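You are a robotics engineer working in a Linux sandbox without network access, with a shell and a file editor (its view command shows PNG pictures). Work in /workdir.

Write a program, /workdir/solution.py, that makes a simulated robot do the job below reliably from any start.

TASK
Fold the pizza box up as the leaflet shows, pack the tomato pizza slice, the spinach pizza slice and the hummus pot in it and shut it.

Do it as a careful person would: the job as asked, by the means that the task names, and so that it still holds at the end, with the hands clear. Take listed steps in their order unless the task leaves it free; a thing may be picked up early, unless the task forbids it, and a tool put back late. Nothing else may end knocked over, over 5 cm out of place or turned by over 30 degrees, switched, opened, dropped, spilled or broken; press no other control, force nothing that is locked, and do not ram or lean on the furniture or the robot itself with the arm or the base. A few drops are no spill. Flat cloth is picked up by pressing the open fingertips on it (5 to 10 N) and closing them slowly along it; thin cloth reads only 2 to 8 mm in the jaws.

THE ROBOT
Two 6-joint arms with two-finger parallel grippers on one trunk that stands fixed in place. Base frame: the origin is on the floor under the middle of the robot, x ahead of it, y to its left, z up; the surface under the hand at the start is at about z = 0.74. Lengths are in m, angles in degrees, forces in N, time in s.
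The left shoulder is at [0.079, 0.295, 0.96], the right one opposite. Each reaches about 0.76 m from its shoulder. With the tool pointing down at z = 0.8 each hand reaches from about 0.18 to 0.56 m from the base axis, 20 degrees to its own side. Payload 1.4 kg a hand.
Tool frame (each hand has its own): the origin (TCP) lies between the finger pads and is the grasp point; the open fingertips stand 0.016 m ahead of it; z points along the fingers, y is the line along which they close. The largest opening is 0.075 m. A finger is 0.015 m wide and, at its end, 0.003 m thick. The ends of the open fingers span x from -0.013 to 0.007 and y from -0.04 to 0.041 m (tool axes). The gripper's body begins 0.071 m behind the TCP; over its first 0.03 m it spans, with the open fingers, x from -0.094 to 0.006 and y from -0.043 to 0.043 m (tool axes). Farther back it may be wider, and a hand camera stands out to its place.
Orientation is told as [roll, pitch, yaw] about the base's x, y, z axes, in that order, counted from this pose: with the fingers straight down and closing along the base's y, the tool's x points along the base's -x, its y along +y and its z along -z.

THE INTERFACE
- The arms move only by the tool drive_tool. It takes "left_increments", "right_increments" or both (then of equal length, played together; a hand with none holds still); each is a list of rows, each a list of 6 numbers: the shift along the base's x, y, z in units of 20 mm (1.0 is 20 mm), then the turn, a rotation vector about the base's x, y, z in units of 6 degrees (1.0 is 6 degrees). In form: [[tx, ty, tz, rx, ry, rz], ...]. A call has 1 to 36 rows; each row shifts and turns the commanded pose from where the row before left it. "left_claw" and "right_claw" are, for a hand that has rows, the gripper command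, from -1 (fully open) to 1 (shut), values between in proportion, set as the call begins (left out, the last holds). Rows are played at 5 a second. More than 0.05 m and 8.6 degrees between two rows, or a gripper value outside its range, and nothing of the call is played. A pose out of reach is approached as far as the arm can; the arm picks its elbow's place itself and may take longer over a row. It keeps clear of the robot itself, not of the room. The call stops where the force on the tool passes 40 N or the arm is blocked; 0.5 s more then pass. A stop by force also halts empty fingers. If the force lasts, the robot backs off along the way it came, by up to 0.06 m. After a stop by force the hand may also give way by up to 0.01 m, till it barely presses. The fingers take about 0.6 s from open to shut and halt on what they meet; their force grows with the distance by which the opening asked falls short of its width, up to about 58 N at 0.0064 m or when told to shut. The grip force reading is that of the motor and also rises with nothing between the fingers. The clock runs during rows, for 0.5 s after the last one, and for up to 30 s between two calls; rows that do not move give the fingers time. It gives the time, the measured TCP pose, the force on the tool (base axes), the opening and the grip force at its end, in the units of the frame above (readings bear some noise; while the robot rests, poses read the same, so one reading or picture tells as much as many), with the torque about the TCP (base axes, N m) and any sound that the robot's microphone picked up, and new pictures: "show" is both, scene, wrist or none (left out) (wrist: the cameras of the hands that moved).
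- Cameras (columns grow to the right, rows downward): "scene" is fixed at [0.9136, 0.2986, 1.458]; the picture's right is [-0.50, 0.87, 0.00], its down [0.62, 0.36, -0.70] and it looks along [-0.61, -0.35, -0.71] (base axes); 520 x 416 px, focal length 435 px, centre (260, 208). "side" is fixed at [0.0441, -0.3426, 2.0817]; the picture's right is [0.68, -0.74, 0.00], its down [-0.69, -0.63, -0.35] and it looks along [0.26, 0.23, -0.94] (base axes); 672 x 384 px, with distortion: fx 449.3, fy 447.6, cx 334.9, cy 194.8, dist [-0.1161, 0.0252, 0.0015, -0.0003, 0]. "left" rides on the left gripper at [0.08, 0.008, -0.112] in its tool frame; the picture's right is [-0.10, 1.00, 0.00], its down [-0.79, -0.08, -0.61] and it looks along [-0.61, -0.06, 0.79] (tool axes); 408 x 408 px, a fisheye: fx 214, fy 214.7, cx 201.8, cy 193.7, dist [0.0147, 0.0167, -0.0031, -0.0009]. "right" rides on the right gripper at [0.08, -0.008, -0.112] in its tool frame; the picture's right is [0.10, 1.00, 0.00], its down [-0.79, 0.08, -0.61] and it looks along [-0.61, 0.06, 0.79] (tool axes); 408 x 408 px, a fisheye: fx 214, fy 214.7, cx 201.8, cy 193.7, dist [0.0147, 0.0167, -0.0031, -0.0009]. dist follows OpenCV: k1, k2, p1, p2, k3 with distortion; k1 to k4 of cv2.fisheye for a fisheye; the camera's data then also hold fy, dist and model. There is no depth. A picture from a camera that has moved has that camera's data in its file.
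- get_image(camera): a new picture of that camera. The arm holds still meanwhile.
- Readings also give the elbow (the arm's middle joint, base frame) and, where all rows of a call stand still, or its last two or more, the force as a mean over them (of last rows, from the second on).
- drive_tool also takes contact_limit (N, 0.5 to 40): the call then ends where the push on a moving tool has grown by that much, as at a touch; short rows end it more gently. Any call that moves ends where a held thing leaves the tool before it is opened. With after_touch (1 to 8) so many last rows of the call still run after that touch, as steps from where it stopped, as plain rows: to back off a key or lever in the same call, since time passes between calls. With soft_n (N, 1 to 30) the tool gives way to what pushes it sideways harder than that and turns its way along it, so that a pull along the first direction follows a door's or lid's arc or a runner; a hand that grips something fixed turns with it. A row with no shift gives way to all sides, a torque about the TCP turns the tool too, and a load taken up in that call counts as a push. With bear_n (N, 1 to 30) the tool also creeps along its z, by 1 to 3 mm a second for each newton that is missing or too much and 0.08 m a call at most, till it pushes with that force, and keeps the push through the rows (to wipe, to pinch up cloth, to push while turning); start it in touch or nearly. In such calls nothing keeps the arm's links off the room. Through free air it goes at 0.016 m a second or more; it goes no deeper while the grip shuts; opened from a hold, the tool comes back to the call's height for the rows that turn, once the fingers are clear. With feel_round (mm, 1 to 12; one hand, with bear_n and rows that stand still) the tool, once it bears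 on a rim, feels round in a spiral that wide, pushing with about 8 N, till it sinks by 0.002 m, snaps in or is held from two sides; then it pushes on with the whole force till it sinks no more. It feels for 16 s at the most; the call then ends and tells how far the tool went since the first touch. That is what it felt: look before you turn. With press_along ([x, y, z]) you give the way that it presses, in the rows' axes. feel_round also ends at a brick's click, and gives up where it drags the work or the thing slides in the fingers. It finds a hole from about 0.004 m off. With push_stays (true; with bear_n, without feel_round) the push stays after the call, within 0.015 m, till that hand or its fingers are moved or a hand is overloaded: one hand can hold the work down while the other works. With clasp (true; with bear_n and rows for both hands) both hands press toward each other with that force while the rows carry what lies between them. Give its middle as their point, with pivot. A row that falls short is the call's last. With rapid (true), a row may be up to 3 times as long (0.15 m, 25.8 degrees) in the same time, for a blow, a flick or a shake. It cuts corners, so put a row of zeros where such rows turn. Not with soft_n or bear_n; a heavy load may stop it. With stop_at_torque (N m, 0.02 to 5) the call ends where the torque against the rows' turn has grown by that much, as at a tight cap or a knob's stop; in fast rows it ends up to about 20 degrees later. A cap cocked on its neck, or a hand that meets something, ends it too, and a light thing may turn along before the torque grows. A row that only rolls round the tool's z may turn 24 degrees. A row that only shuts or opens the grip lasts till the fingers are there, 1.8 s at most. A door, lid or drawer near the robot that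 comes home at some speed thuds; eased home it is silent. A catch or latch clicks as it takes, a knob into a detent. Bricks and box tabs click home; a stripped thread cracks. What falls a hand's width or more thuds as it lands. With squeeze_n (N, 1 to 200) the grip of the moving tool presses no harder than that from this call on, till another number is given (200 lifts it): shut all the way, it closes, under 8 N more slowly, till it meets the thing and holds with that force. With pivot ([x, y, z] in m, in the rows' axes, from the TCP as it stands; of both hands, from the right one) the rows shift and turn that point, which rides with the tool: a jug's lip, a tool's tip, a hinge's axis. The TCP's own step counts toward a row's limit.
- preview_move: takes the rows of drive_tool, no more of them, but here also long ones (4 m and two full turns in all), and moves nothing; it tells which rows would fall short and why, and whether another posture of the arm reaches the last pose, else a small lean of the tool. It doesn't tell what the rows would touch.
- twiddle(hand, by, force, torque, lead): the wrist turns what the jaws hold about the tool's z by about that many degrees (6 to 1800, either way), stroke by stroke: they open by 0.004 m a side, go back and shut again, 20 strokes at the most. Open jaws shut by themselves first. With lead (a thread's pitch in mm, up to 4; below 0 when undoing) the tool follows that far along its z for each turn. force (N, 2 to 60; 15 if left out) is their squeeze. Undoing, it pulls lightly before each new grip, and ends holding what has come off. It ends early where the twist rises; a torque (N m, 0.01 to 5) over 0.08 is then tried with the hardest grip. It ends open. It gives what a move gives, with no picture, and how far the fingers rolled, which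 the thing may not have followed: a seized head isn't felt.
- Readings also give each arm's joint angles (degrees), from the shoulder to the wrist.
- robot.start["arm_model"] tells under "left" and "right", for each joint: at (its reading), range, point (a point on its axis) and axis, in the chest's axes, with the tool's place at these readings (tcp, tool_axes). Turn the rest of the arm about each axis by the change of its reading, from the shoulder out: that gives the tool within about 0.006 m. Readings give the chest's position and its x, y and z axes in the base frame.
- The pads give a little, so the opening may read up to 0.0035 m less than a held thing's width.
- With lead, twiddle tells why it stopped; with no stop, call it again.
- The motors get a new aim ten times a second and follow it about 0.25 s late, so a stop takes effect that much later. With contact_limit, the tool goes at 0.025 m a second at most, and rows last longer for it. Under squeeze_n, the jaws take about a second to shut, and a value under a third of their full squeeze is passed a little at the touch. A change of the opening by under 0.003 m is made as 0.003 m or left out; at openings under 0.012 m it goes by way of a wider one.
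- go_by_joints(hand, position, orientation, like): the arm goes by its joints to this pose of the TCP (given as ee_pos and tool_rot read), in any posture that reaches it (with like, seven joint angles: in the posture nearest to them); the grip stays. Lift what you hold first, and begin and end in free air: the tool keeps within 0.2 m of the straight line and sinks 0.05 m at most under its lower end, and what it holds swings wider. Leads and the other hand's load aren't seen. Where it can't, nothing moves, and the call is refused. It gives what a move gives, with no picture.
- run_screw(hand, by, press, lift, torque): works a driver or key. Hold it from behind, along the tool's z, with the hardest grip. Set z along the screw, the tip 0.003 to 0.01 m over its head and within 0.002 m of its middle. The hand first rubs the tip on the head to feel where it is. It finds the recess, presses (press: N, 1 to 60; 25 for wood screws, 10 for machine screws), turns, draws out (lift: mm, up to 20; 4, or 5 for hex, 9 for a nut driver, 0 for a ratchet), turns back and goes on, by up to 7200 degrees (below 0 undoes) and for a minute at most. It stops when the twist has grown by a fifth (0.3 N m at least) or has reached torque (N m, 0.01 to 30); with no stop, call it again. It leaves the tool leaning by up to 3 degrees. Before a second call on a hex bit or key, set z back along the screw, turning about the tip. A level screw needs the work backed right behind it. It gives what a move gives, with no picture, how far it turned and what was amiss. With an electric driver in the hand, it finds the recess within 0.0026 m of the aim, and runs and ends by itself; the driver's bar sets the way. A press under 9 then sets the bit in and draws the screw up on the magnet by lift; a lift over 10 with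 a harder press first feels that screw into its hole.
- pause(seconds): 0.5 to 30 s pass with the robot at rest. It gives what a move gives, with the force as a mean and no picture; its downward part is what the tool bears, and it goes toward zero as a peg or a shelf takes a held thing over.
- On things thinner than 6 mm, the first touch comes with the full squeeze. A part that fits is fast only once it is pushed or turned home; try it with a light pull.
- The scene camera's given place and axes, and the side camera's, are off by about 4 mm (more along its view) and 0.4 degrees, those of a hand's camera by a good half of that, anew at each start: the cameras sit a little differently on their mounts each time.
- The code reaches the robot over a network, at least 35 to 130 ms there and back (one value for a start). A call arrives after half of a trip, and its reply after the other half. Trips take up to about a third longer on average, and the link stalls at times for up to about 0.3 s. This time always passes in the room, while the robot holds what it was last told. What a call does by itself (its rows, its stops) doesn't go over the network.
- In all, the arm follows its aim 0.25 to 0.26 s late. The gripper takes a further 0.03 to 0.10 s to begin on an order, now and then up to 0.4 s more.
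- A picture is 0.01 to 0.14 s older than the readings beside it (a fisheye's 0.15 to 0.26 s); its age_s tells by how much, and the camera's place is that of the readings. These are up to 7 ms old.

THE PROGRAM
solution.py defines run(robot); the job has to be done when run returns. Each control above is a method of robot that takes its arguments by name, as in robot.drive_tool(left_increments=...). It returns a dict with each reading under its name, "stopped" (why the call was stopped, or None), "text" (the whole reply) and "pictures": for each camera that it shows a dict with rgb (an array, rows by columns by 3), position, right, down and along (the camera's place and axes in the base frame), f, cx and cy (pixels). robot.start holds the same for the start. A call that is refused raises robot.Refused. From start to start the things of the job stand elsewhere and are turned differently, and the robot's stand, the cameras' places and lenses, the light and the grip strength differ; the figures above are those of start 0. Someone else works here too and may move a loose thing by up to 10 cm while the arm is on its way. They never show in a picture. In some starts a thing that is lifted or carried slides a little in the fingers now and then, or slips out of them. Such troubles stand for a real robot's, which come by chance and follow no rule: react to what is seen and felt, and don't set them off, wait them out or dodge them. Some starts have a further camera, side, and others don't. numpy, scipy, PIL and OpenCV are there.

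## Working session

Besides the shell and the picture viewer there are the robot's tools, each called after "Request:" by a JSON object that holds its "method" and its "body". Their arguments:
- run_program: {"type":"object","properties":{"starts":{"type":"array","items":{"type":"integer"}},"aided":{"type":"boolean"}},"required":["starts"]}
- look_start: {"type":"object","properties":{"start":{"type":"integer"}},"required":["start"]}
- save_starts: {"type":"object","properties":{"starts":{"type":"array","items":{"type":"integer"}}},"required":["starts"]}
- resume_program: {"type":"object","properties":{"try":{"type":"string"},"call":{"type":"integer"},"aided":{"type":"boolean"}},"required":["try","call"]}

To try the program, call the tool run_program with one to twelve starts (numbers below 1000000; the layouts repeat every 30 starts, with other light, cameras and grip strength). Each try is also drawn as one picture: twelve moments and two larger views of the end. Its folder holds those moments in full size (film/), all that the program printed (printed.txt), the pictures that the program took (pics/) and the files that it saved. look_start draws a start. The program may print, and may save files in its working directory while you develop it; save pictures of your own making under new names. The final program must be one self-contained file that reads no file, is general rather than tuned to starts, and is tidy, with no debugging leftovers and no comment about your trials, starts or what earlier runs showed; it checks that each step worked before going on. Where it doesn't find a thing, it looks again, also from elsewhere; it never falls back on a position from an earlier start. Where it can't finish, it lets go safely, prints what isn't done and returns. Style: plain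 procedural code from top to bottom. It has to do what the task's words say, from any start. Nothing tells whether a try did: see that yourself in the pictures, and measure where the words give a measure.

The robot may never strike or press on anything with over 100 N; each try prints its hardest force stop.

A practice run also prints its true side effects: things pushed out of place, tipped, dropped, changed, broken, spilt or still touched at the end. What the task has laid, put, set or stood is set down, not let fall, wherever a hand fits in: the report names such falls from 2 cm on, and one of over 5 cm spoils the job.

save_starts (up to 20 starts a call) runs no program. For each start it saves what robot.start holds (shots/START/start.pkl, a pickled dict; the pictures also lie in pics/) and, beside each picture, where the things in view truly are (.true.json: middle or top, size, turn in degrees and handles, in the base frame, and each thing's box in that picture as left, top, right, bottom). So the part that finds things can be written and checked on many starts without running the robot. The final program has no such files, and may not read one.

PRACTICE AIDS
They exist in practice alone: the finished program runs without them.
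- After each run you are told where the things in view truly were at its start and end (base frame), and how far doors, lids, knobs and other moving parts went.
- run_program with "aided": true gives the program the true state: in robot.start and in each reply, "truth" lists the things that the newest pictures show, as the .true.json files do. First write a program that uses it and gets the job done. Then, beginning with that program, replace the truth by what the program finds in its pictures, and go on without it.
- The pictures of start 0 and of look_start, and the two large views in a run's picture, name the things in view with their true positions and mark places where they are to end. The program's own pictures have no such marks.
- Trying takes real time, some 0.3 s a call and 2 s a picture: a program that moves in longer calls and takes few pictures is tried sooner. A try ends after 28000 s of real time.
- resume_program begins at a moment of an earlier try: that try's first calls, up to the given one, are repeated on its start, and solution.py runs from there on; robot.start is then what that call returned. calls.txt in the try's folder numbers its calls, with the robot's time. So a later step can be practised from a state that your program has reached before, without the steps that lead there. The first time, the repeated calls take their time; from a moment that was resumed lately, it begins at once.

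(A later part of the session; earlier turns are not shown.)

```bash
cd /workdir && ls src tmp | head -80 && wc -l src/*.py && cat src/f_fold.py
```

```text
src:
__pycache__
a_geom.py
b_track.py
c_arm.py
d_see.py
dev.py
e_place.py
f_fold.py
h_main.py

tmp:
__pycache__
a.png
all0.png
all1.png
all2.png
blk.py
calib.py
chain.py
coll.py
earchk.py
earchk2.py
earchk3.py
ed.py
fits.pkl
flatfit.py
flexfit.py
fold.txt
food0.py
food1.py
frontchk.py
geo.py
hmap.py
init.py
lag.py
lag2.py
lag3.py
lag4.py
lay.py
logs.py
m.png
maps.py
mont.py
mount.py
mount2.py
mount3.py
mount4.py
o.sh
ortho.py
p.sh
plan.py
plan2.py
q.sh
reach.py
reach2.py
s0_left.png
s0_right.png
s0_scene.png
s0_side.png
shape.py
show.py
t.py
t1.py
t2.py
tips.py
trk.py
trk2.py
trk3.py
views.pkl
wingchk.py
  160 src/a_geom.py
  343 src/b_track.py
  326 src/c_arm.py
  213 src/d_see.py
  177 src/dev.py
  158 src/e_place.py
  382 src/f_fold.py
   40 src/h_main.py
 1799 total
from e_place import *


# ---------------------------------------------------------------- folding the box

SIDES, WINGS = ("near side", "far side"), ("far wing", "near wing")
EARS = ("far back ear", "near back ear", "near front ear", "far front ear")
STARTED = 9                                            # degrees from which a finger can push a panel up by its edge


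def ray(angle):
    return np.array([cosd(angle), sind(angle)])


def sprung_back(angle):
    return max(0.0, 0.64 * (angle - 17))


def crease_frame(name, along):
    """In the box's frame: x runs out over the flat panel and y along its crease. Also the panel's length and width (mm)."""
    _, point, axis, outline = PANELS[name]
    C = pose(point + np.abs(axis) * along / 1000, np.stack([np.cross([0, 0, 1.0], axis), -axis, [0, 0, 1]], 1))
    length, width = np.ptp(outline @ C[:2, :2], axis=0) * 1000
    return C, length - 2.8 * (name == "inner"), width


def first_lift(name, along):
    """Start a flat panel: pinch it from its crease to its edge, and roll the hand over the finger on the crease."""
    C, length, _ = crease_frame(name, along)
    axes = turn(2.3 * C[:3, 1]) @ facing(90 * abs(C[0, 0]))
    inner, wide = -np.sign(axes[:, 1] @ C[:3, 0]), length + 13

    def at(z, jaws=wide):
        return spot(apply(C, mm(-2, 0, z + 1.3)) * 1000, axes, (0, inner * jaws / 2, 16))

    approach("right", at(25), jaws=wide, squeeze_n=200)
    look("right")
    move("right", at(8), step=0.01)
    settle("right", at(8))
    move("right", at(0), step=0.003, push=(0, 0, 0))
    follow("right", [at(0)] * 3, (0, 0, -12))
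    follow("right", [at(0, wide - 11 * min(1, k / 4)) for k in range(7)], (0, 0, -12), jaws=0, squeeze_n=9)
    T = true_pose("right")
    follow("right", [T] * 4, (0, 0, -24))
    follow("right", [T] * 2, (0, 0, -24), jaws=0, squeeze_n=17)
    T = inverse(world["box"]) @ true_pose("right")
    pivot, angle = apply(T, mm(0, inner * opening("right") / 2, 16)) * 1000, 0
    while angle < 42 and opening("right") > 0.6 * length:
        finger = (0, inner * opening("right") / 2, 16)
        follow("right", [spot(pivot, turn(-C[:3, 1] * (angle + k)) @ T[:3, :3], finger) for k in (2, 4, 6)],
               (0, 0, -24 + 0.3 * max(0, angle - 12)), finger)
        angle += 6
    world["angles"][name] += sprung_back(angle - 6 * (opening("right") < 0.6 * length))
    world["play"][name] = 1.0
    T = true_pose("right")
    follow("right", [T] * 3 + [raised(T, z) for z in (2, 4, 6)], jaws=opening("right") + 8, squeeze_n=200)
    play({"right": [world["right"]["command"]] * 2}, {"right": WIDEST})
    move("right", T @ pose([0, 0, -0.045]), at(70))


def sweep(name, along, axes, top):
    """With the outer finger, push a started panel over to an angle from which it springs back to where it belongs."""
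    C, length, width = crease_frame(name, along)
    finger = (7 * (abs(axes[2, 0]) > 0.1), np.sign(axes[:, 1] @ C[:3, 0]) * WIDEST / 2, 16)
    axes, start, bias = turn(4 * C[:3, 1]) @ axes, world["angles"][name], 0.0
    edge = length * ray(start) + 1.3 * ray(start - 90)
    lap = min(14.0, edge[1])                           # how far the fingertip reaches down past the edge
    grip = min(3.8, 1.5 + 2.5 * cosd(start))

    def at(out, up):
        return spot(apply(C, mm(out + bias, 0, up)) * 1000, axes, finger)

    def here():
        return apply(inverse(C), where("right", finger) / 1000)[::2] * 1000 - [bias, 0]

    def state():
        """The panel's angle as the fingertip tells it, and how far from the crease that bears on it."""
        out, up = here()
        if out > 1.3:
            return np.degrees(np.arctan2(up + lap, out) + 1.3 / length), np.clip(up if out < 8 else length, length - lap - 6, length - lap)
        return np.degrees(np.arctan2(up, out) + 1.3 / np.hypot(out, up)), np.hypot(out, up)

    def place(angle, lever):
        return 1.3 * ray(angle - 90) + (length * ray(angle) - [0, lap] if angle < 90 else lever * ray(angle))

    def force(angle, lever, extra):
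        moment = 0.88 * width * ramp(angle - start, -4, 17 + 0.56 * start) + 150 * (name in SIDES) * ramp(angle, 133, 142)
        if angle >= 90:
            return (moment / lever + extra) * ray(angle + 90) - ray(angle) * np.clip(1 + 0.4 * (lever - length + 10), 0.5, 3)
        inward = max(moment / length / max(sind(angle), 0.85), grip * (angle < 60)) + extra * sind(angle)
        return np.array([-1, np.clip(((moment / length + extra) / inward - sind(angle)) / max(cosd(angle), 0.5), -0.3, 0.3)]) * inward

    def go(places, forces, fade):
        follow("right", [at(*p) for p in places], np.array(forces) @ C[:3, [0, 2]].T, finger, fade=fade)

    touch = edge - [0, lap]
    approach("right", at(edge[0] + 9, 70), jaws=WIDEST, squeeze_n=200)
    look("right")
    move("right", at(*touch + [9, 1]), step=0.01)
    settle("right", at(*touch + [9, 0]), 2)
    expect(name, start, 90)
    go([touch + [max(0, 9 - 3 * k), 0] for k in range(8)], [(-grip * ramp(k, 2, 5), 0) for k in range(8)], 1)
    if start < 35:
        bias = np.clip(here()[0] - edge[0], -6, 3)
    extra = 0.8
    for _ in range(40):
        angle, lever = state()
        if angle > top - 2 or extra > 4.4:
            break
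        step = np.clip(0.6 * (top - angle), 4, 11)
        angles = angle + step * np.array([0.33, 0.67, 1])
        go([place(a, lever) for a in angles], [force(a, lever, extra) for a in angles], 2)
        extra = np.clip(0.95 * extra + 0.07 * (0.8 * step - state()[0] + angle), -2, 4.5)
        peek("right", f"{state()[0]:.0f} x {extra:.1f}", finger)
    angle, lever = state()
    angles = np.linspace(angle, max(sprung_back(angle) - 2, 60), 7)[1:]
    go([place(a, lever) for a in angles], [force(a, lever, 0) * share for a, share in zip(angles, np.linspace(0.6, 0, 6))], 1)
    (out, up), bias = place(angles[-1], lever), 0.0
    move("right", at(out + 12, up + 6), at(out + 14, 90), step=0.01)
    expect(name, sprung_back(angle), 25)


def raise_side(name, stage, lifts, hold, tilt):
    if world["angles"][name] < 84 or min(world["angles"][panel] for panel in lifts) < STARTED:
        place_box(stage)
    for panel in lifts:
        if world["angles"][panel] < STARTED:
            park("left")
            first_lift(panel, 0)
    if STARTED <= world["angles"][name] < 84:
        approach("right", spot((-110 if "near" in name else 110, -100, 110), facing(90, 28)))
        press_down("left", *hold, facing(0, -35, tilt), 25)
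        sweep(name, -35, facing(90, 28), 155 if world["angles"][name] < 60 else 162)
        for end in ("front", "back"):
            expect(name.replace("side", end + " ear"), -20, 25)
        look("right")
        let_up("left")
    return world["angles"][name] >= 84 and min(world["angles"][panel] for panel in lifts) >= STARTED


def raise_near_side():
    return raise_side("near side", "start", ["near side"], (0, 60), 12)


def raise_far_side():
    return raise_side("far side", "sides", ["far side", "inner"], (-45, 50), 0)


def twist_ear(name):
    """Pinch an ear from above and turn it in about its crease."""
    out, ahead = 1 if "far" in name else -1, 1 if "front" in name else -1
    lever, side = 44 if out > 0 else 33, PANELS[name][0]

    def at(angle, z, aside=0.0):
        way = ahead * (90 + out * angle)
        return spot((out * (91.5 + aside) + lever * cosd(way), ahead * 78.3 + lever * sind(way), z), facing(way - 180 * (out > 0)))

    start = next((a for a in np.arange(max(world["angles"][name], -25), 90, 3) if joint_room("right", at(a, 60)) > 4), 90)
    aside = 36 * cosd(world["angles"][side]) + lever * sind(start - world["angles"][name]) / max(cosd(start), 0.5)
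    approach("right", at(start, 68, aside), jaws=50, squeeze_n=200)
    look("right")
    move("right", at(start, 32, aside), step=0.01)
    settle("right", at(start, 31, aside), 2)
    expect(name, start, 90)
    follow("right", [at(start, 31, aside * share) for share in (1, 1, 1, 0.7, 0.4, 0, 0)], jaws=0, squeeze_n=16)
    for a, b in ((start, 110), (110, 162), (162, 92)):
        follow("right", [at(angle, 31) for angle in np.linspace(a, b, int(abs(b - a) / 7) + 2)[1:]])
        peek("right", f"{b}")
    follow("right", [at(92, 31)] * 3, jaws=20, squeeze_n=200)
    move("right", at(92, 100))
    expect(name, 84, 25)
    look("right", shift=0.005)


def fold_ears():
    place_box("ears")
    approach("right", spot((0, -130, 120), facing(45)))
    press_down("left", 55, 172, facing(0, -42), 16)
    for name in EARS:
        if world["angles"][name] < 74:
            twist_ear(name)
    approach("right", spot((-10, -35, 110), facing(0, 17)))
    let_up("left")
    world["angles"].update(inner=10.0, top=-2.0)
    return min(world["angles"][name] for name in EARS) >= 74


def wall_top(angle):
    """Where the front wall's upper crease is (v, z) at this angle of the wall."""
    return np.array([81.5, 1.3]) + 49.1 * ray(angle)


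def front_bend():
    """How far the inner wall is turned over against the front wall."""
    return world["angles"]["top"] + world["angles"]["inner"]


def expect_front(wall, bend):
    for name, angle in (("front", wall), ("top", bend / 2), ("inner", bend / 2)):
        expect(name, angle, 20)


def scoop():
    """Get the fingertips under the inner wall's edge and lift the whole front of the blank."""
    def at(v, z):
        return spot((-10, v, z), facing(0, -30))

    approach("left", at(196, 30), jaws=0, squeeze_n=200)
    look("left")
    move("left", at(196, 5), step=0.008)
    settle("left", at(196, 3), 2)
    expect_front(38, 22)
    for way in ([(196, 3, 0, 0), (183, 2.5, -1, 0), (179, 15, -1.5, 0), (174, 29, -2, 0), (168, 39.5, -2.3, 0)],
                [(168, 39.5, -2, 0), (152, 56, -2.5, 0), (130, 70, -2.5, 0), (105, 79, -2.5, -0.5), (85, 81, -2.5, -1)]):
        extra = np.zeros(3)
        for rows in stretches(way, 4):
            extra = steer("left", [at(*row[:2]) for row in rows], np.c_[np.zeros(4), rows[:, 2:]], extra=extra)
    follow("left", [at(*row) for row in np.linspace((95, 84), (150, 100), 5)])
    move("left", spot((-30, 120, 125), facing(0, -5, 15)))
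    look("left", "right")


def prebend(short):
    """Clamp the inner wall and the wall's top, so many mm short of the front wall, and bend them over against that."""
    def at(wall, slope, back=0):
        return spot((-10 - 0.27 * back, *(wall_top(wall) + (short + back) * ray(slope))), facing(0, slope - 90, 15))

    def now():
        return world["angles"]["front"], world["angles"]["front"] + front_bend()

    approach("left", at(*now(), 70), jaws=36, squeeze_n=200)
    look("left")
    wall, slope = now()
    move("left", at(wall, slope), step=0.01)
    settle("left", at(wall, slope))
    expect_front(23, 65)
    peek("left", "in")
    follow("left", [at(wall, slope)] * 5, jaws=0)
    peek("left", "clamped")
    for way, count in (([(wall, slope, 2.5), (3, 101, min(6, 2 + 0.2 * wall))], 3), ([(3, 101, 3.6), (40, 95, -1.6)], 2)):
        extra = np.zeros(3)
        for rows in np.split(stretches(way, 4 * count)[0], count):
            if where("left")[2] < wall_top(wall)[1] + short + 16:
                extra = steer("left", [at(*row[:2]) for row in rows], [(0, *(row[2] * ray(row[0] - 90))) for row in rows], extra=extra, gain=0.4)
                peek("left", f"{rows[-1, :2]}")
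    stay("left", 3, jaws=36)
    move("left", true_pose("left") @ pose([0, 0, -0.07]), spot((-30, 120, 125), facing(0, -5, 15)))
    look("left", "right")


def roll():
    """With the outer finger, stand the front wall up; with the other, turn the inner wall down and squeeze it home."""
    def at(v, z, lean, jaws):
        return spot((-10, v, z), facing(0, -lean, 15), (0, jaws / 2, 16))

    def behind(wall):
        return wall_top(wall) - 9 * ray(wall) + (1.3 + 8 * sind(max(0, 50 - wall))) * ray(wall - 90)

    start = world["angles"]["front"]
    approach("left", at(*behind(start) + [55, 58], 40, WIDEST), jaws=WIDEST, squeeze_n=200)
    look("left")
    move("left", at(*behind(start) + [10, -2], 40, WIDEST), step=0.01)
    expect_front(70, 120)
    extra = np.zeros(3)
    for walls in np.linspace(start, 87, 16).reshape(4, 4):
        pushes = [(0, *(ray(wall + 90) * np.interp(wall, [start, 80, 87], [1, 3.8, 4.3]))) for wall in walls]
        extra = steer("left", [at(*behind(wall), 40, WIDEST) for wall in walls], pushes, (0, WIDEST / 2, 16), extra, 0.3)
        peek("left", f"{walls[-1]:.0f}", (0, WIDEST / 2, 16))
    way = [(85, 40, 40, 75, -4.3, 0), (85, 39, 40, 50, -4.2, -0.5), (85, 38, 20, 44, -4, -3), (85, 38, 2, 41, -3.6, -5),
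           (84, 30, 0, 36, -2.8, -9), (83.5, 22, 0, 29, -2, -9), (83, 17, 0, 22, -1, -9)]
    for rows in stretches(way, 5):
        jaws = rows[-1, 3]
        extra = steer("left", [at(*row[:4]) for row in rows], np.c_[np.zeros(5), rows[:, 4:]], (0, jaws / 2, 16), extra, 0.3, jaws=jaws) * [1, 1, 0]
        peek("left", f"{rows[-1, :4]}", (0, jaws / 2, 16))
    height = where("left")[2]
    for squeeze in (20, 28, 36, 46, 58):
        if height < 30 and opening("left") > 11:
            follow("left", [spot((-10, 76, height), facing(tilt=15))] * 6, jaws=0, squeeze_n=squeeze)
            peek("left", f"squeeze {squeeze}")
    home = height < 30 and 5 < opening("left") < 11
    stay("left", 4, jaws=36, squeeze_n=200)
    move("left", lifted(true_pose("left"), 100))
    return home


def seat():
    """Press the front wall's top down so that the tabs go into their slots."""
    def at(z):
        return spot((0, 78, z), facing(-90, -8))

    approach("left", at(95), jaws=60, squeeze_n=200)
    look("left")
    move("left", at(61), step=0.01)
    settle("left", at(60))
    move("left", at(54), step=0.003, push=(0, 0, 0))
    for press in (7, 14, 21):
        follow("left", [at(53)] * 4, (0, 0, -press))
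        peek("left", f"press {press}")
    let_up("left", 110)
    look("left")


def fold_front():
    if front_bend() < 165:
        place_box("front")
        approach("left", spot((0, 190, 110), facing(0, -30)))
        press_down("right", -10, -35, facing(0, 17), 22)
        if world["angles"]["front"] < 15:
            scoop()
        short = 5.0
        for _ in range(3):
            before = front_bend()
            if before < 54 and world["angles"]["front"] + before > 30:
                prebend(short)
                short += 3 if front_bend() < before + 10 else -2.5
        world["heard"] = ""
        if front_bend() >= 54 and roll():
            world["angles"].update(front=90.0, top=80.0, inner=100.0, **dict.fromkeys(SIDES + EARS[2:], 90.0))
            world["doubts"] = {}
        else:
            look("left", "right")
        let_up("right")
    if front_bend() >= 165:
        park("right")
        seat()
    return front_bend() >= 165 and world["heard"].count("click") >= 2


def raise_lid_parts():
    place_box("lid")
    for name, along in (("far wing", -220), ("near wing", -220), ("flap", 0)):
        if world["angles"][name] < STARTED:
            park("left")
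            first_lift(name, along)
    approach("right", spot((60, -260, 110), facing(90, 12)))
    press_down("left", 0, -58, facing(0, -20, 8), 23)
    for name, pull in zip(WINGS, (2.5, -2.5)):
        if STARTED <= world["angles"][name] < 84:
            brace("left", (pull, 0, -23))
            sweep(name, -187, facing(90, 12), 165)
            look("right")
    if STARTED <= world["angles"]["flap"] < 32:
        brace("left", (0, -2, -23))
        sweep("flap", 0, facing(), 100)
        look("right")
    let_up("left")
    return min(world["angles"][name] for name in WINGS) >= 84 and world["angles"]["flap"] >= 32


def raise_back():
    """Take the lid by its flap and swing it up, taut, so that the back wall folds; then bend the flap in."""
    crease = (0, 0, 30)

    def at(angle, lean, back=0):
        return spot((-20, -81.5 - 202.7 * cosd(angle), 1.3 + 202.7 * sind(angle)), facing(0, lean, 30), (0, 0, 30 + back))

    start = world["angles"]["back"] + 0.76 * world["angles"]["lid"]
    lean = np.interp(start, [0, 45], [15, -5])
    approach("right", at(start, lean, 80), 105 + 3 * start, jaws=66, squeeze_n=200)
    look("right")
    move("right", at(start, lean, 2), step=0.01)
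    settle("right", at(start, lean, 1), 2)
    follow("right", [at(start, lean)] * 8, jaws=0, squeeze_n=30)
    peek("right", "pinched")
    for name, angle in (("back", 40), ("lid", 2), ("flap", 45)):
        expect(name, angle, 15)
    way = [(start, lean, 4, 0)] + [row for row in [(20, 8, 4, 0.6), (45, -2, 4, 0.9), (70, -12, 4, 1)] if row[0] > start + 5]
    for rows in stretches(way + [(97, -22, 4, 1.2), (97, -22, 4, 1.2), (70, -28, 2, 0), (48, -52, 2, -1), (48, -25, 1, -0.5), (48, -5, 0, 0)], 9):
        if opening("right") > 1.2:
            follow("right", [at(*row[:2]) for row in rows], [(0, *(pull * ray(180 - a) + lift * ray(90 - a))) for a, _, pull, lift in rows], crease)
            peek("right", f"{rows[-1, :2]}", crease)
    stay("right", 3, jaws=60, squeeze_n=200)
    move("right", true_pose("right") @ pose([0, 0, -0.06]))
    look("right")


def stand_back():
    place_box("lid")
    press_down("left", 0, -10, facing(0, -27, 8), 18)
    raise_back()
    let_up("left")
    return world["angles"]["back"] >= 28
```

```bash
cd /workdir && cat src/a_geom.py src/c_arm.py
```

```text
import re

import numpy as np
import cv2
from scipy.optimize import lsq_linear
from scipy.spatial import cKDTree
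from scipy.spatial.transform import Rotation


# ---------------------------------------------------------------- poses

def unit(v):
    v = np.asarray(v, float)
    return v / np.linalg.norm(v)


def cosd(angle):
    return np.cos(np.radians(angle))


def sind(angle):
    return np.sin(np.radians(angle))


def mm(*values):
    return np.array(values, float) / 1000


def turn(vector_deg):
    return cv2.Rodrigues(np.radians(np.asarray(vector_deg, float)))[0]


def turn_vector(matrix):
    return Rotation.from_matrix(matrix).as_rotvec(degrees=True)


def pose(position=(0, 0, 0), matrix=None):
    T = np.eye(4)
    T[:3, 3] = position
    if matrix is not None:
        T[:3, :3] = matrix
    return T


def inverse(T):
    return pose(-T[:3, :3].T @ T[:3, 3], T[:3, :3].T)


def apply(T, points):
    return np.asarray(points, float) @ T[:3, :3].T + T[:3, 3]


def about(point, vector_deg):
    """The motion that turns space about a line through a point."""
    R = turn(vector_deg)
    return pose(np.asarray(point, float) - R @ np.asarray(point, float), R)


def tool_matrix(roll, pitch, yaw):
    return Rotation.from_euler("xyz", [roll, pitch, yaw], degrees=True).as_matrix() @ np.diag([-1.0, 1.0, -1.0])


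def read_pose(reply, hand):
    return pose(reply[hand + "_ee_pos"], tool_matrix(*reply[hand + "_tool_rot"]))


# ---------------------------------------------------------------- cameras

def camera_pose(picture):
    axes = np.stack([picture["right"], picture["down"], picture["along"]], 1)
    u, _, vt = np.linalg.svd(axes)
    return pose(picture["position"], u @ vt)


def project(picture, points):
    """Pixels of points that are given in the camera's own frame."""
    x, y, z = points[..., 0], points[..., 1], points[..., 2]
    if picture.get("model") == "fisheye":
        k = picture["dist"]
        r = np.hypot(x, y) + 1e-12
        angle = np.minimum(np.arctan2(r, z), 1.5)
        a2 = angle * angle
        scale = angle * (1 + a2 * (k[0] + a2 * (k[1] + a2 * (k[2] + a2 * k[3])))) / r
        x, y = x * scale, y * scale
    else:
        z = np.maximum(z, 1e-3)
        x, y = np.clip(x / z, -1.5, 1.5), np.clip(y / z, -1.5, 1.5)
        if picture.get("dist") is not None:
            k1, k2, p1, p2, k3 = picture["dist"]
            r2 = x * x + y * y
            scale = 1 + r2 * (k1 + r2 * (k2 + r2 * k3))
            x, y = (x * scale + 2 * p1 * x * y + p2 * (r2 + 2 * x * x),
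                    y * scale + p1 * (r2 + 2 * y * y) + 2 * p2 * x * y)
    return np.stack([picture["f"] * x + picture["cx"], picture.get("fy", picture["f"]) * y + picture["cy"]], -1)


def sample(image, pixels):
    flat = pixels.reshape(-1, pixels.shape[-2], 2).astype(np.float32)
    values = cv2.remap(image, flat[..., 0], flat[..., 1], cv2.INTER_LINEAR, borderMode=cv2.BORDER_CONSTANT)
    return values.reshape(pixels.shape[:-1] + image.shape[2:])


# ---------------------------------------------------------------- the blank
# Box frame, in m: origin on the table under the floor's middle, x to the far side wall, y to the front wall.

CARD = 0.0026
MID = CARD / 2


def mirrored(half):
    return half + [(-x, y) for x, y in reversed(half)]


def blank_panels():
    """name: (parent, point on the crease, axis of the fold, outline), as the blank lies flat."""
    panels = {
        "floor": (None, (0, 0), (1, 0), mirrored([(91.5, -81.5), (91.5, 81.5)])),
        "front": ("floor", (0, 81.5), (1, 0), mirrored([(91.5, 81.5), (91.5, 130.6)])),
        "top": ("front", (0, 130.6), (1, 0), mirrored([(88.2, 130.6), (88.2, 137.4)])),
        "inner": ("top", (0, 137.4), (1, 0), mirrored([(88.2, 137.4), (86.2, 184.2), (67, 184.2), (65, 187),
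                                                        (35, 187), (33, 184.2)])),
        "back": ("floor", (0, -81.5), (-1, 0), mirrored([(91.5, -130.8), (91.5, -81.5)])),
        "lid": ("back", (0, -130.8), (-1, 0), mirrored([(87, -284.2), (87, -130.8)])),
        "flap": ("lid", (0, -284.2), (-1, 0), mirrored([(70.5, -324.5), (82, -284.2)])),
    }
    for name, s in (("far", 1), ("near", -1)):
        def side(points):
            return [(s * x, y) for x, y in points][::s]
        panels[name + " side"] = ("floor", (s * 91.5, 0), (0, -s),
                                  side([(91.5, -78.3), (140.6, -78.3), (140.6, 78.3), (91.5, 78.3)]))
        panels[name + " front ear"] = (name + " side", (0, 78.3), (1, 0),
                                       side([(94.5, 78.3), (138.8, 78.3), (138.8, 119), (128, 137.5), (94.5, 137.5)]))
        panels[name + " back ear"] = (name + " side", (0, -78.3), (-1, 0),
                                      side([(94.5, -133.5), (128, -133.5), (138.8, -115), (138.8, -78.3), (94.5, -78.3)]))
        panels[name + " wing"] = ("lid", (s * 87, 0), (0, -s),
                                  side([(87, -275.7), (127.6, -261), (127.6, -180), (116.3, -157.7), (104.3, -143.7), (87, -135)]))
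    return {name: (parent, np.array([*point, 0]) / 1000 + [0, 0, MID], np.array([*axis, 0.0]), np.array(outline) / 1000)
            for name, (parent, point, axis, outline) in panels.items()}


PANELS = blank_panels()
HINGES = [name for name in PANELS if name != "floor"]


def panel_poses(angles):
    """For each panel, the motion that takes it from where it lies flat to where it stands at these fold angles."""
    poses = {"floor": np.eye(4)}
    for name in HINGES:
        parent, point, axis, _ = PANELS[name]
        poses[name] = poses[parent] @ about(point, axis * angles.get(name, 0.0))
    return poses


def inside(outline, points):
    """Which of the points lie within a polygon."""
    a, b = outline, np.roll(outline, -1, 0)
    x, y = points[..., 0, None], points[..., 1, None]
    spans = (a[:, 1] > y) != (b[:, 1] > y)
    cross = a[:, 0] + (y - a[:, 1]) * (b[:, 0] - a[:, 0]) / (b[:, 1] - a[:, 1] + 1e-15)
    return (spans & (x < cross)).sum(-1) % 2 == 1
from b_track import *


# ---------------------------------------------------------------- the arms

HANDS = ("left", "right")
JOINTS = [0, 1, 3, 4, 5, 6]
STIFFNESS = np.array([80.0, 80, 80, 10, 10, 10])       # N m per radian
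FLEX = np.array([0.03, 0.035, 0.065, 0.065, 0.1, 0])   # the share of a joint's give that its reading misses
MOST_LEAD, MOST_GAP = 12.0, 0.11                       # how far a command may lead: degrees a joint, m at the tool
STRETCHED = 24.0                                       # degrees: an elbow straighter than this is of no use
TIP = (0, 0, 16)                                       # mm: between the fingertips, in the tool's frame
WIDEST = 75.0                                          # mm
TABLE = 0.74

world = {}                                             # the robot, its last reply and all that is known of the scene


class Halted(Exception):
    """A move ended against something, or what the hand worked on was not as it should be."""


class NotDone(Exception):
    """A step could not be finished."""


def start_arms(robot):
    reply = robot.start
    world.update(robot=robot, reply=reply, heard="")
    for hand in HANDS:
        model = reply["arm_model"][hand]
        chest = pose(reply["chest position"], np.array(reply["chest axes"]).T)
        u, _, vt = np.linalg.svd(chest[:3, :3] @ np.array(model["tool_axes"]).T)
        world[hand] = {
            "points": apply(chest, np.array(model["point"])[JOINTS]),
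            "axes": np.array([unit(chest[:3, :3] @ model["axis"][k]) for k in JOINTS]),
            "at": np.array(model["at"])[JOINTS], "range": np.array(model["range"])[JOINTS],
            "tool": pose(apply(chest, model["tcp"]), u @ vt),
            "command": read_pose(reply, hand), "adrift": False,
            "offset": np.zeros(6),                     # true joint angles less those read
            "lag": np.array([[0.33, 1.05, 0.45, 0.55, 0.75, 0.45],           # command less reading, turning up
                             [-0.37, -1.15, -0.9, -0.47, -0.8, -0.6]]),      # and turning down
            "push": np.zeros(6),                       # force and torque that the tool is asked to exert
        }
        world[hand]["range"][2, 0] = STRETCHED


def forward(hand, joints):
    """The tool's pose at these joint angles, and its Jacobian."""
    arm = world[hand]
    T, points, axes = np.eye(4), [], []
    for point, axis, angle in zip(arm["points"], arm["axes"], joints - arm["at"]):
        points.append(apply(T, point))
        axes.append(T[:3, :3] @ axis)
        T = T @ about(point, axis * angle)
    T = T @ arm["tool"]
    return T, np.hstack([np.cross(axes, T[:3, 3] - points), axes]).T


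def pose_error(goal, T):
    return np.r_[goal[:3, 3] - T[:3, 3], cv2.Rodrigues(goal[:3, :3] @ T[:3, :3].T)[0].ravel()]


def solve(hand, goal, joints):
    """Joint angles for a tool pose, from a guess near by, and whether they meet it."""
    for _ in range(25):
        T, J = forward(hand, joints)
        error = pose_error(goal, T)
        if np.abs(error).max() < 2e-5:
            return joints, True
        step = np.degrees(np.linalg.solve(J.T @ J + 1e-6 * np.eye(6), J.T @ error))
        joints = joints + step / max(1.0, np.abs(step).max() / 25)
    return joints, False


def reach_for(hand, goal, joints):
    """Joint angles for the next pose of a path; at the end of its reach, the tool leans rather than falls short."""
    limits = world[hand]["range"] + world[hand]["offset"][:, None] + [2, -2]
    found, met = solve(hand, goal, joints)
    if met and np.array_equal(found, np.clip(found, *limits.T)):
        return found
    weight = np.repeat([1, 0.04], 3)
    for _ in range(8):
        T, J = forward(hand, joints)
        error = pose_error(goal, T) * weight
        bounds = np.radians(limits.T - joints)
        joints = joints + 0.7 * np.degrees(lsq_linear(J * weight[:, None], error, bounds, "bvls").x)
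    if np.linalg.norm(error) > 0.015:
        raise Halted("a pose is out of reach")
    return joints


def joint_room(hand, goal):
    """By how many degrees the joints stay within their ranges at a pose; below zero where it is out of reach."""
    arm = world[hand]
    way = goal[:3, 3] - arm["points"][0]
    heading = np.degrees(np.arctan2(way[1], way[0])) * np.sign(arm["axes"][0][2])
    joints, met = solve(hand, goal, np.array([heading, 45.0, 90, 45, 90, 0]))
    joints = (joints - arm["offset"] + 180) % 360 - 180
    return np.minimum(joints - arm["range"][:, 0], arm["range"][:, 1] - joints).min() if met else -90.0


def read_joints(hand):
    reply = world["reply"]
    return solve(hand, read_pose(reply, hand), np.array(reply[hand + "_joint angles"])[JOINTS])[0]


def give(hand, joints, push):
    """How far each joint's command has to lead for the tool to push with this force and torque."""
    J = forward(hand, joints)[1]
    lead = J.T @ push / STIFFNESS
    return np.degrees(lead) / max(1.0, np.degrees(np.abs(lead).max()) / MOST_LEAD, np.linalg.norm(J[:3] @ lead) / MOST_GAP)


def true_joints(hand):
    joints = read_joints(hand) + world[hand]["offset"]
    return joints - FLEX * give(hand, joints, world[hand]["push"])


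def true_pose(hand):
    return forward(hand, true_joints(hand))[0]


def opening(hand):
    return world["reply"][hand + "_opening"] * 1000


def wrench(T, at, force):
    """Force and torque about the TCP, for a force in the box's axes at a point of the tool (mm), and a torque if given."""
    load = (np.r_[force, 0, 0, 0][:6].reshape(2, 3) @ world["box"][:3, :3].T).ravel()
    return load + np.r_[0, 0, 0, np.cross(T[:3, :3] @ mm(*at), load[:3])]


def between(a, b, step, turn_step=4.0):
    """Poses from after a up to b, evenly spaced."""
    shift, spin = b[:3, 3] - a[:3, 3], turn_vector(b[:3, :3] @ a[:3, :3].T)
    count = int(max(1, np.ceil(np.linalg.norm(shift) / step), np.ceil(np.linalg.norm(spin) / turn_step)))
    return [pose(a[:3, 3] + shift * k / count, turn(spin * k / count) @ a[:3, :3]) for k in range(1, count + 1)]


def command_pose(hand, joints):
    limits = world[hand]["range"]
    return forward(hand, np.clip(joints, limits[:, 0] + 1.5, limits[:, 1] - 1.5))[0]


def commands_for(hand, path, pushes):
    """Commands that make the soft, rubbing joints follow a path of true poses and exert the given pushes."""
    arm = world[hand]
    joints = [true_joints(hand)]
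    for goal in path:
        joints.append(reach_for(hand, goal, joints[-1]))
    joints = np.array(joints)
    loads = [(1 + FLEX) * give(hand, q, push) for q, push in zip(joints, [arm["push"]] + pushes)]
    steps = np.diff(joints, axis=0)
    middle, half = arm["lag"].mean(0), (arm["lag"][0] - arm["lag"][1]) / 2
    aims, lead = [], np.zeros(6)
    for k in range(len(steps)):
        ahead = steps[k:k + 3].sum(0) if k + 1 < len(steps) else steps[max(0, k - 2):].sum(0)
        lead = np.where(np.abs(ahead) > 0.06, np.sign(ahead), lead * 0.7)
        if k == 0:
            aims.append(joints[0] + middle + half * lead * 0.8 + loads[0])
        aims.append(joints[k + 1] + middle + half * lead + loads[k + 1])
    arm["push"] = pushes[-1]
    return [command_pose(hand, q - arm["offset"]) for q in aims], joints


def play(commands, jaws=None, **options):
    """Send lists of commanded poses, one for each hand that moves. Gives whether all of it was played."""
    rows = {}
    for hand, poses in commands.items():
        rows[hand] = []
        for goal in poses:
            for T in between(world[hand]["command"], goal, 0.045, 8.0):
                error = pose_error(T, world[hand]["command"])
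                rows[hand].append(np.r_[error[:3] / 0.02, np.degrees(error[3:]) / 6].round(5).tolist())
                world[hand]["command"] = T
    count = max(len(r) for r in rows.values())
    for first in range(0, count, 36):
        call = dict(options)
        for hand, r in rows.items():
            call[hand + "_increments"] = (r + [[0.0] * 6] * (count - len(r)))[first:first + 36]
            if jaws and hand in jaws:
                call[hand + "_claw"] = float(np.clip(1 - 2 * jaws[hand] / WIDEST, -1, 1))
        reply = world["reply"] = world["robot"].drive_tool(**call)
        world["heard"] += " ".join(line for line in reply["text"].split("\n") if line.startswith("heard"))
        if reply["stopped"]:
            held = {hand: world[hand]["push"] for hand in HANDS}
            for hand in HANDS:
                world[hand].update(command=read_pose(reply, hand), push=np.zeros(6), adrift=False)
            for hand in HANDS:
                if hand not in commands and held[hand].any():
                    lean_on(hand, held[hand])
            if "left the tool" not in reply["stopped"]:
                raise Halted(reply["stopped"])
            return False
        for hand, short in re.findall(r"(left|right) hand out of reach[^:]*: row ([\d, ]+)", reply["text"]):
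            if int(short.split(",")[-1]) == len(call.get(hand + "_increments", ())):
                world[hand]["adrift"] = True
                raise Halted("a pose was out of reach")
    return True


def restart_command(hand):
    """Make the commanded pose known again after the arm has fallen short of it."""
    reply = world["reply"]
    world["reply"] = world["robot"].go_by_joints(hand=hand, position=reply[hand + "_ee_pos"], orientation=reply[hand + "_tool_rot"],
                                                 like=reply[hand + "_joint angles"])
    world[hand].update(command=read_pose(reply, hand), push=np.zeros(6), adrift=False)


def lean_on(hand, push):
    """Exert a force and torque from where the tool stands."""
    arm, joints = world[hand], true_joints(hand)
    arm["push"] = push
    play({hand: [command_pose(hand, joints - arm["offset"] + arm["lag"].mean(0) + (1 + FLEX) * give(hand, joints, push))]})


def follow(hand, path, push=(0, 0, 0), at=TIP, jaws=None, rest=1, fade=4, **options):
    """Take the tool along true poses, one a row, while its push (N, box axes) goes over to the given ones."""
    arm = world[hand]
    forces = np.broadcast_to(np.asarray(push, float), (len(path), np.shape(push)[-1]))
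    for _ in range(4):
        shares = np.minimum(1, np.arange(1, len(path) + 1) / min(len(path), fade))
        pushes = [arm["push"] * (1 - share) + share * wrench(T, at, force) for T, force, share in zip(path, forces, shares)]
        commands, joints = commands_for(hand, path, pushes)
        if play({hand: commands + commands[-1:] * rest}, None if jaws is None else {hand: jaws}, **options):
            return joints
        here = true_pose(hand)
        nearest = np.argmin([np.linalg.norm(pose_error(T, here) * [1, 1, 1, 0.1, 0.1, 0.1]) for T in path])
        left = np.minimum(np.arange(nearest, max(len(path), nearest + 3)), len(path) - 1)
        path, forces = [path[k] for k in left], forces[left]
    raise Halted("the move was cut short again and again")


def stay(hand, rows, push=(0, 0, 0), **options):
    follow(hand, [true_pose(hand)] * rows, push, **options)


def move(hand, *goals, step=0.02, **options):
    """Go through free air by way of these poses, easing in at the end, and learn how far the joints lag."""
    arm, path = world[hand], [true_pose(hand)]
    for goal in goals:
        if len(path) == 1 or np.abs(pose_error(goal, path[-1])).max() > 1e-4:
            path += between(path[-1], goal, step, 5.0)
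    last = pose_error(path[-1], path[-2])
    ending = [pose(path[-1][:3, 3] - last[:3] * f, turn(-np.degrees(last[3:]) * f) @ path[-1][:3, :3]) for f in (0.45, 0.15, 0)]
    joints = follow(hand, path[1:-1] + ending, **options)
    if len(joints) > 4 and "push" not in options and not arm["adrift"]:
        reached = read_joints(hand)
        lag, last = solve(hand, arm["command"], reached)[0] - reached, joints[-1] - joints[-4]
        for j in np.where((np.abs(last) > 0.4) & (np.abs(last) < 5))[0]:
            way = int(last[j] < 0)
            if abs(lag[j] - arm["lag"][way, j]) < 1.0:
                arm["lag"][way, j] += 0.3 * np.clip(lag[j] - arm["lag"][way, j], -0.5, 0.5)


def settle(hand, goal, within=1.2):
    """Nudge the tool till it is within so many mm of its goal; a joint that has hardly any way to go is left alone."""
    arm = world[hand]
    weight = np.array([1000, 1000, 700, 60, 60, 40.0])
    middle, half = arm["lag"].mean(0), (arm["lag"][0] - arm["lag"][1]) / 2
    for _ in range(4):
        joints = read_joints(hand)
        T, J = forward(hand, joints + arm["offset"])
        error = pose_error(goal, T) * weight
        if np.linalg.norm(error[:3]) < within and np.linalg.norm(error[3:]) < 1.5:
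            break
        used = np.ones(6, bool)
        while True:
            step = np.zeros(6)
            step[used] = np.degrees(np.linalg.lstsq(J[:, used] * weight[:, None], error, rcond=0.002)[0])
            size = np.where(used, np.abs(step), np.inf)
            if size.min() > 0.2 or used.sum() == 2:
                break
            used[size.argmin()] = False
        aims = [joints + middle + f * step + g * half * np.sign(step) for f, g in ((0, 0.6), (0.6, 0.9), (1, 0.95))]
        play({hand: [command_pose(hand, q) for q in aims]})


def steer(hand, path, pushes, at=TIP, extra=(0, 0, 0), gain=0.5, **options):
    """Follow a short stretch in touch with the work. Gives the push to add on the next one, to make up what it fell short."""
    pushes = np.array(pushes, float)
    pushes[..., :3] += extra
    follow(hand, path, pushes, at, **options)
    T, J = forward(hand, true_joints(hand))
    J = J[:3] + np.cross(J[3:].T, T[:3, :3] @ mm(*at)).T
    short = apply(path[-1], mm(*at)) - apply(T, mm(*at))
    more = np.clip(gain * np.linalg.solve(J @ (J / STIFFNESS).T, short) @ world["box"][:3, :3], -1.5, 1.5)
    world[hand]["push"] = world[hand]["push"] + wrench(T, at, more)
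    return extra + more


# Poses over the box are given in mm in its frame.

def facing(yaw=0, lean=0, tilt=0):
    """The tool's axes: turned by yaw, its fingertips tilted away from the robot and then leant toward the front wall."""
    return turn([lean, 0, 0]) @ turn([0, -tilt, 0]) @ tool_matrix(0, 0, yaw)


def spot(point, axes, at=TIP, frame=None):
    """The tool's pose that has a point of it at a place over the box, or in another frame."""
    return (world["box"] if frame is None else frame) @ pose(mm(*point) - axes @ mm(*at), axes)


def where(hand, at=TIP):
    return apply(inverse(world["box"]) @ true_pose(hand), mm(*at)) * 1000


def raised(T, height):
    return pose(mm(0, 0, height)) @ T


def lifted(T, height):
    """The pose, raised if need be till the fingertips are so many mm over the table."""
    return raised(T, max(0, height - (apply(T, mm(*TIP))[2] - TABLE) * 1000))


def approach(hand, goal, height=105, **options):
    """Go to a pose by way of a safe height."""
    move(hand, lifted(true_pose(hand), height), lifted(goal, height), goal, step=0.03, **options)


def stretches(way, rows):
    """The rows of numbers that lead evenly from each line of a table to the next."""
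    way = np.array(way, float)
    return [np.linspace(a, b, rows + 1)[1:] for a, b in zip(way, way[1:])]
```

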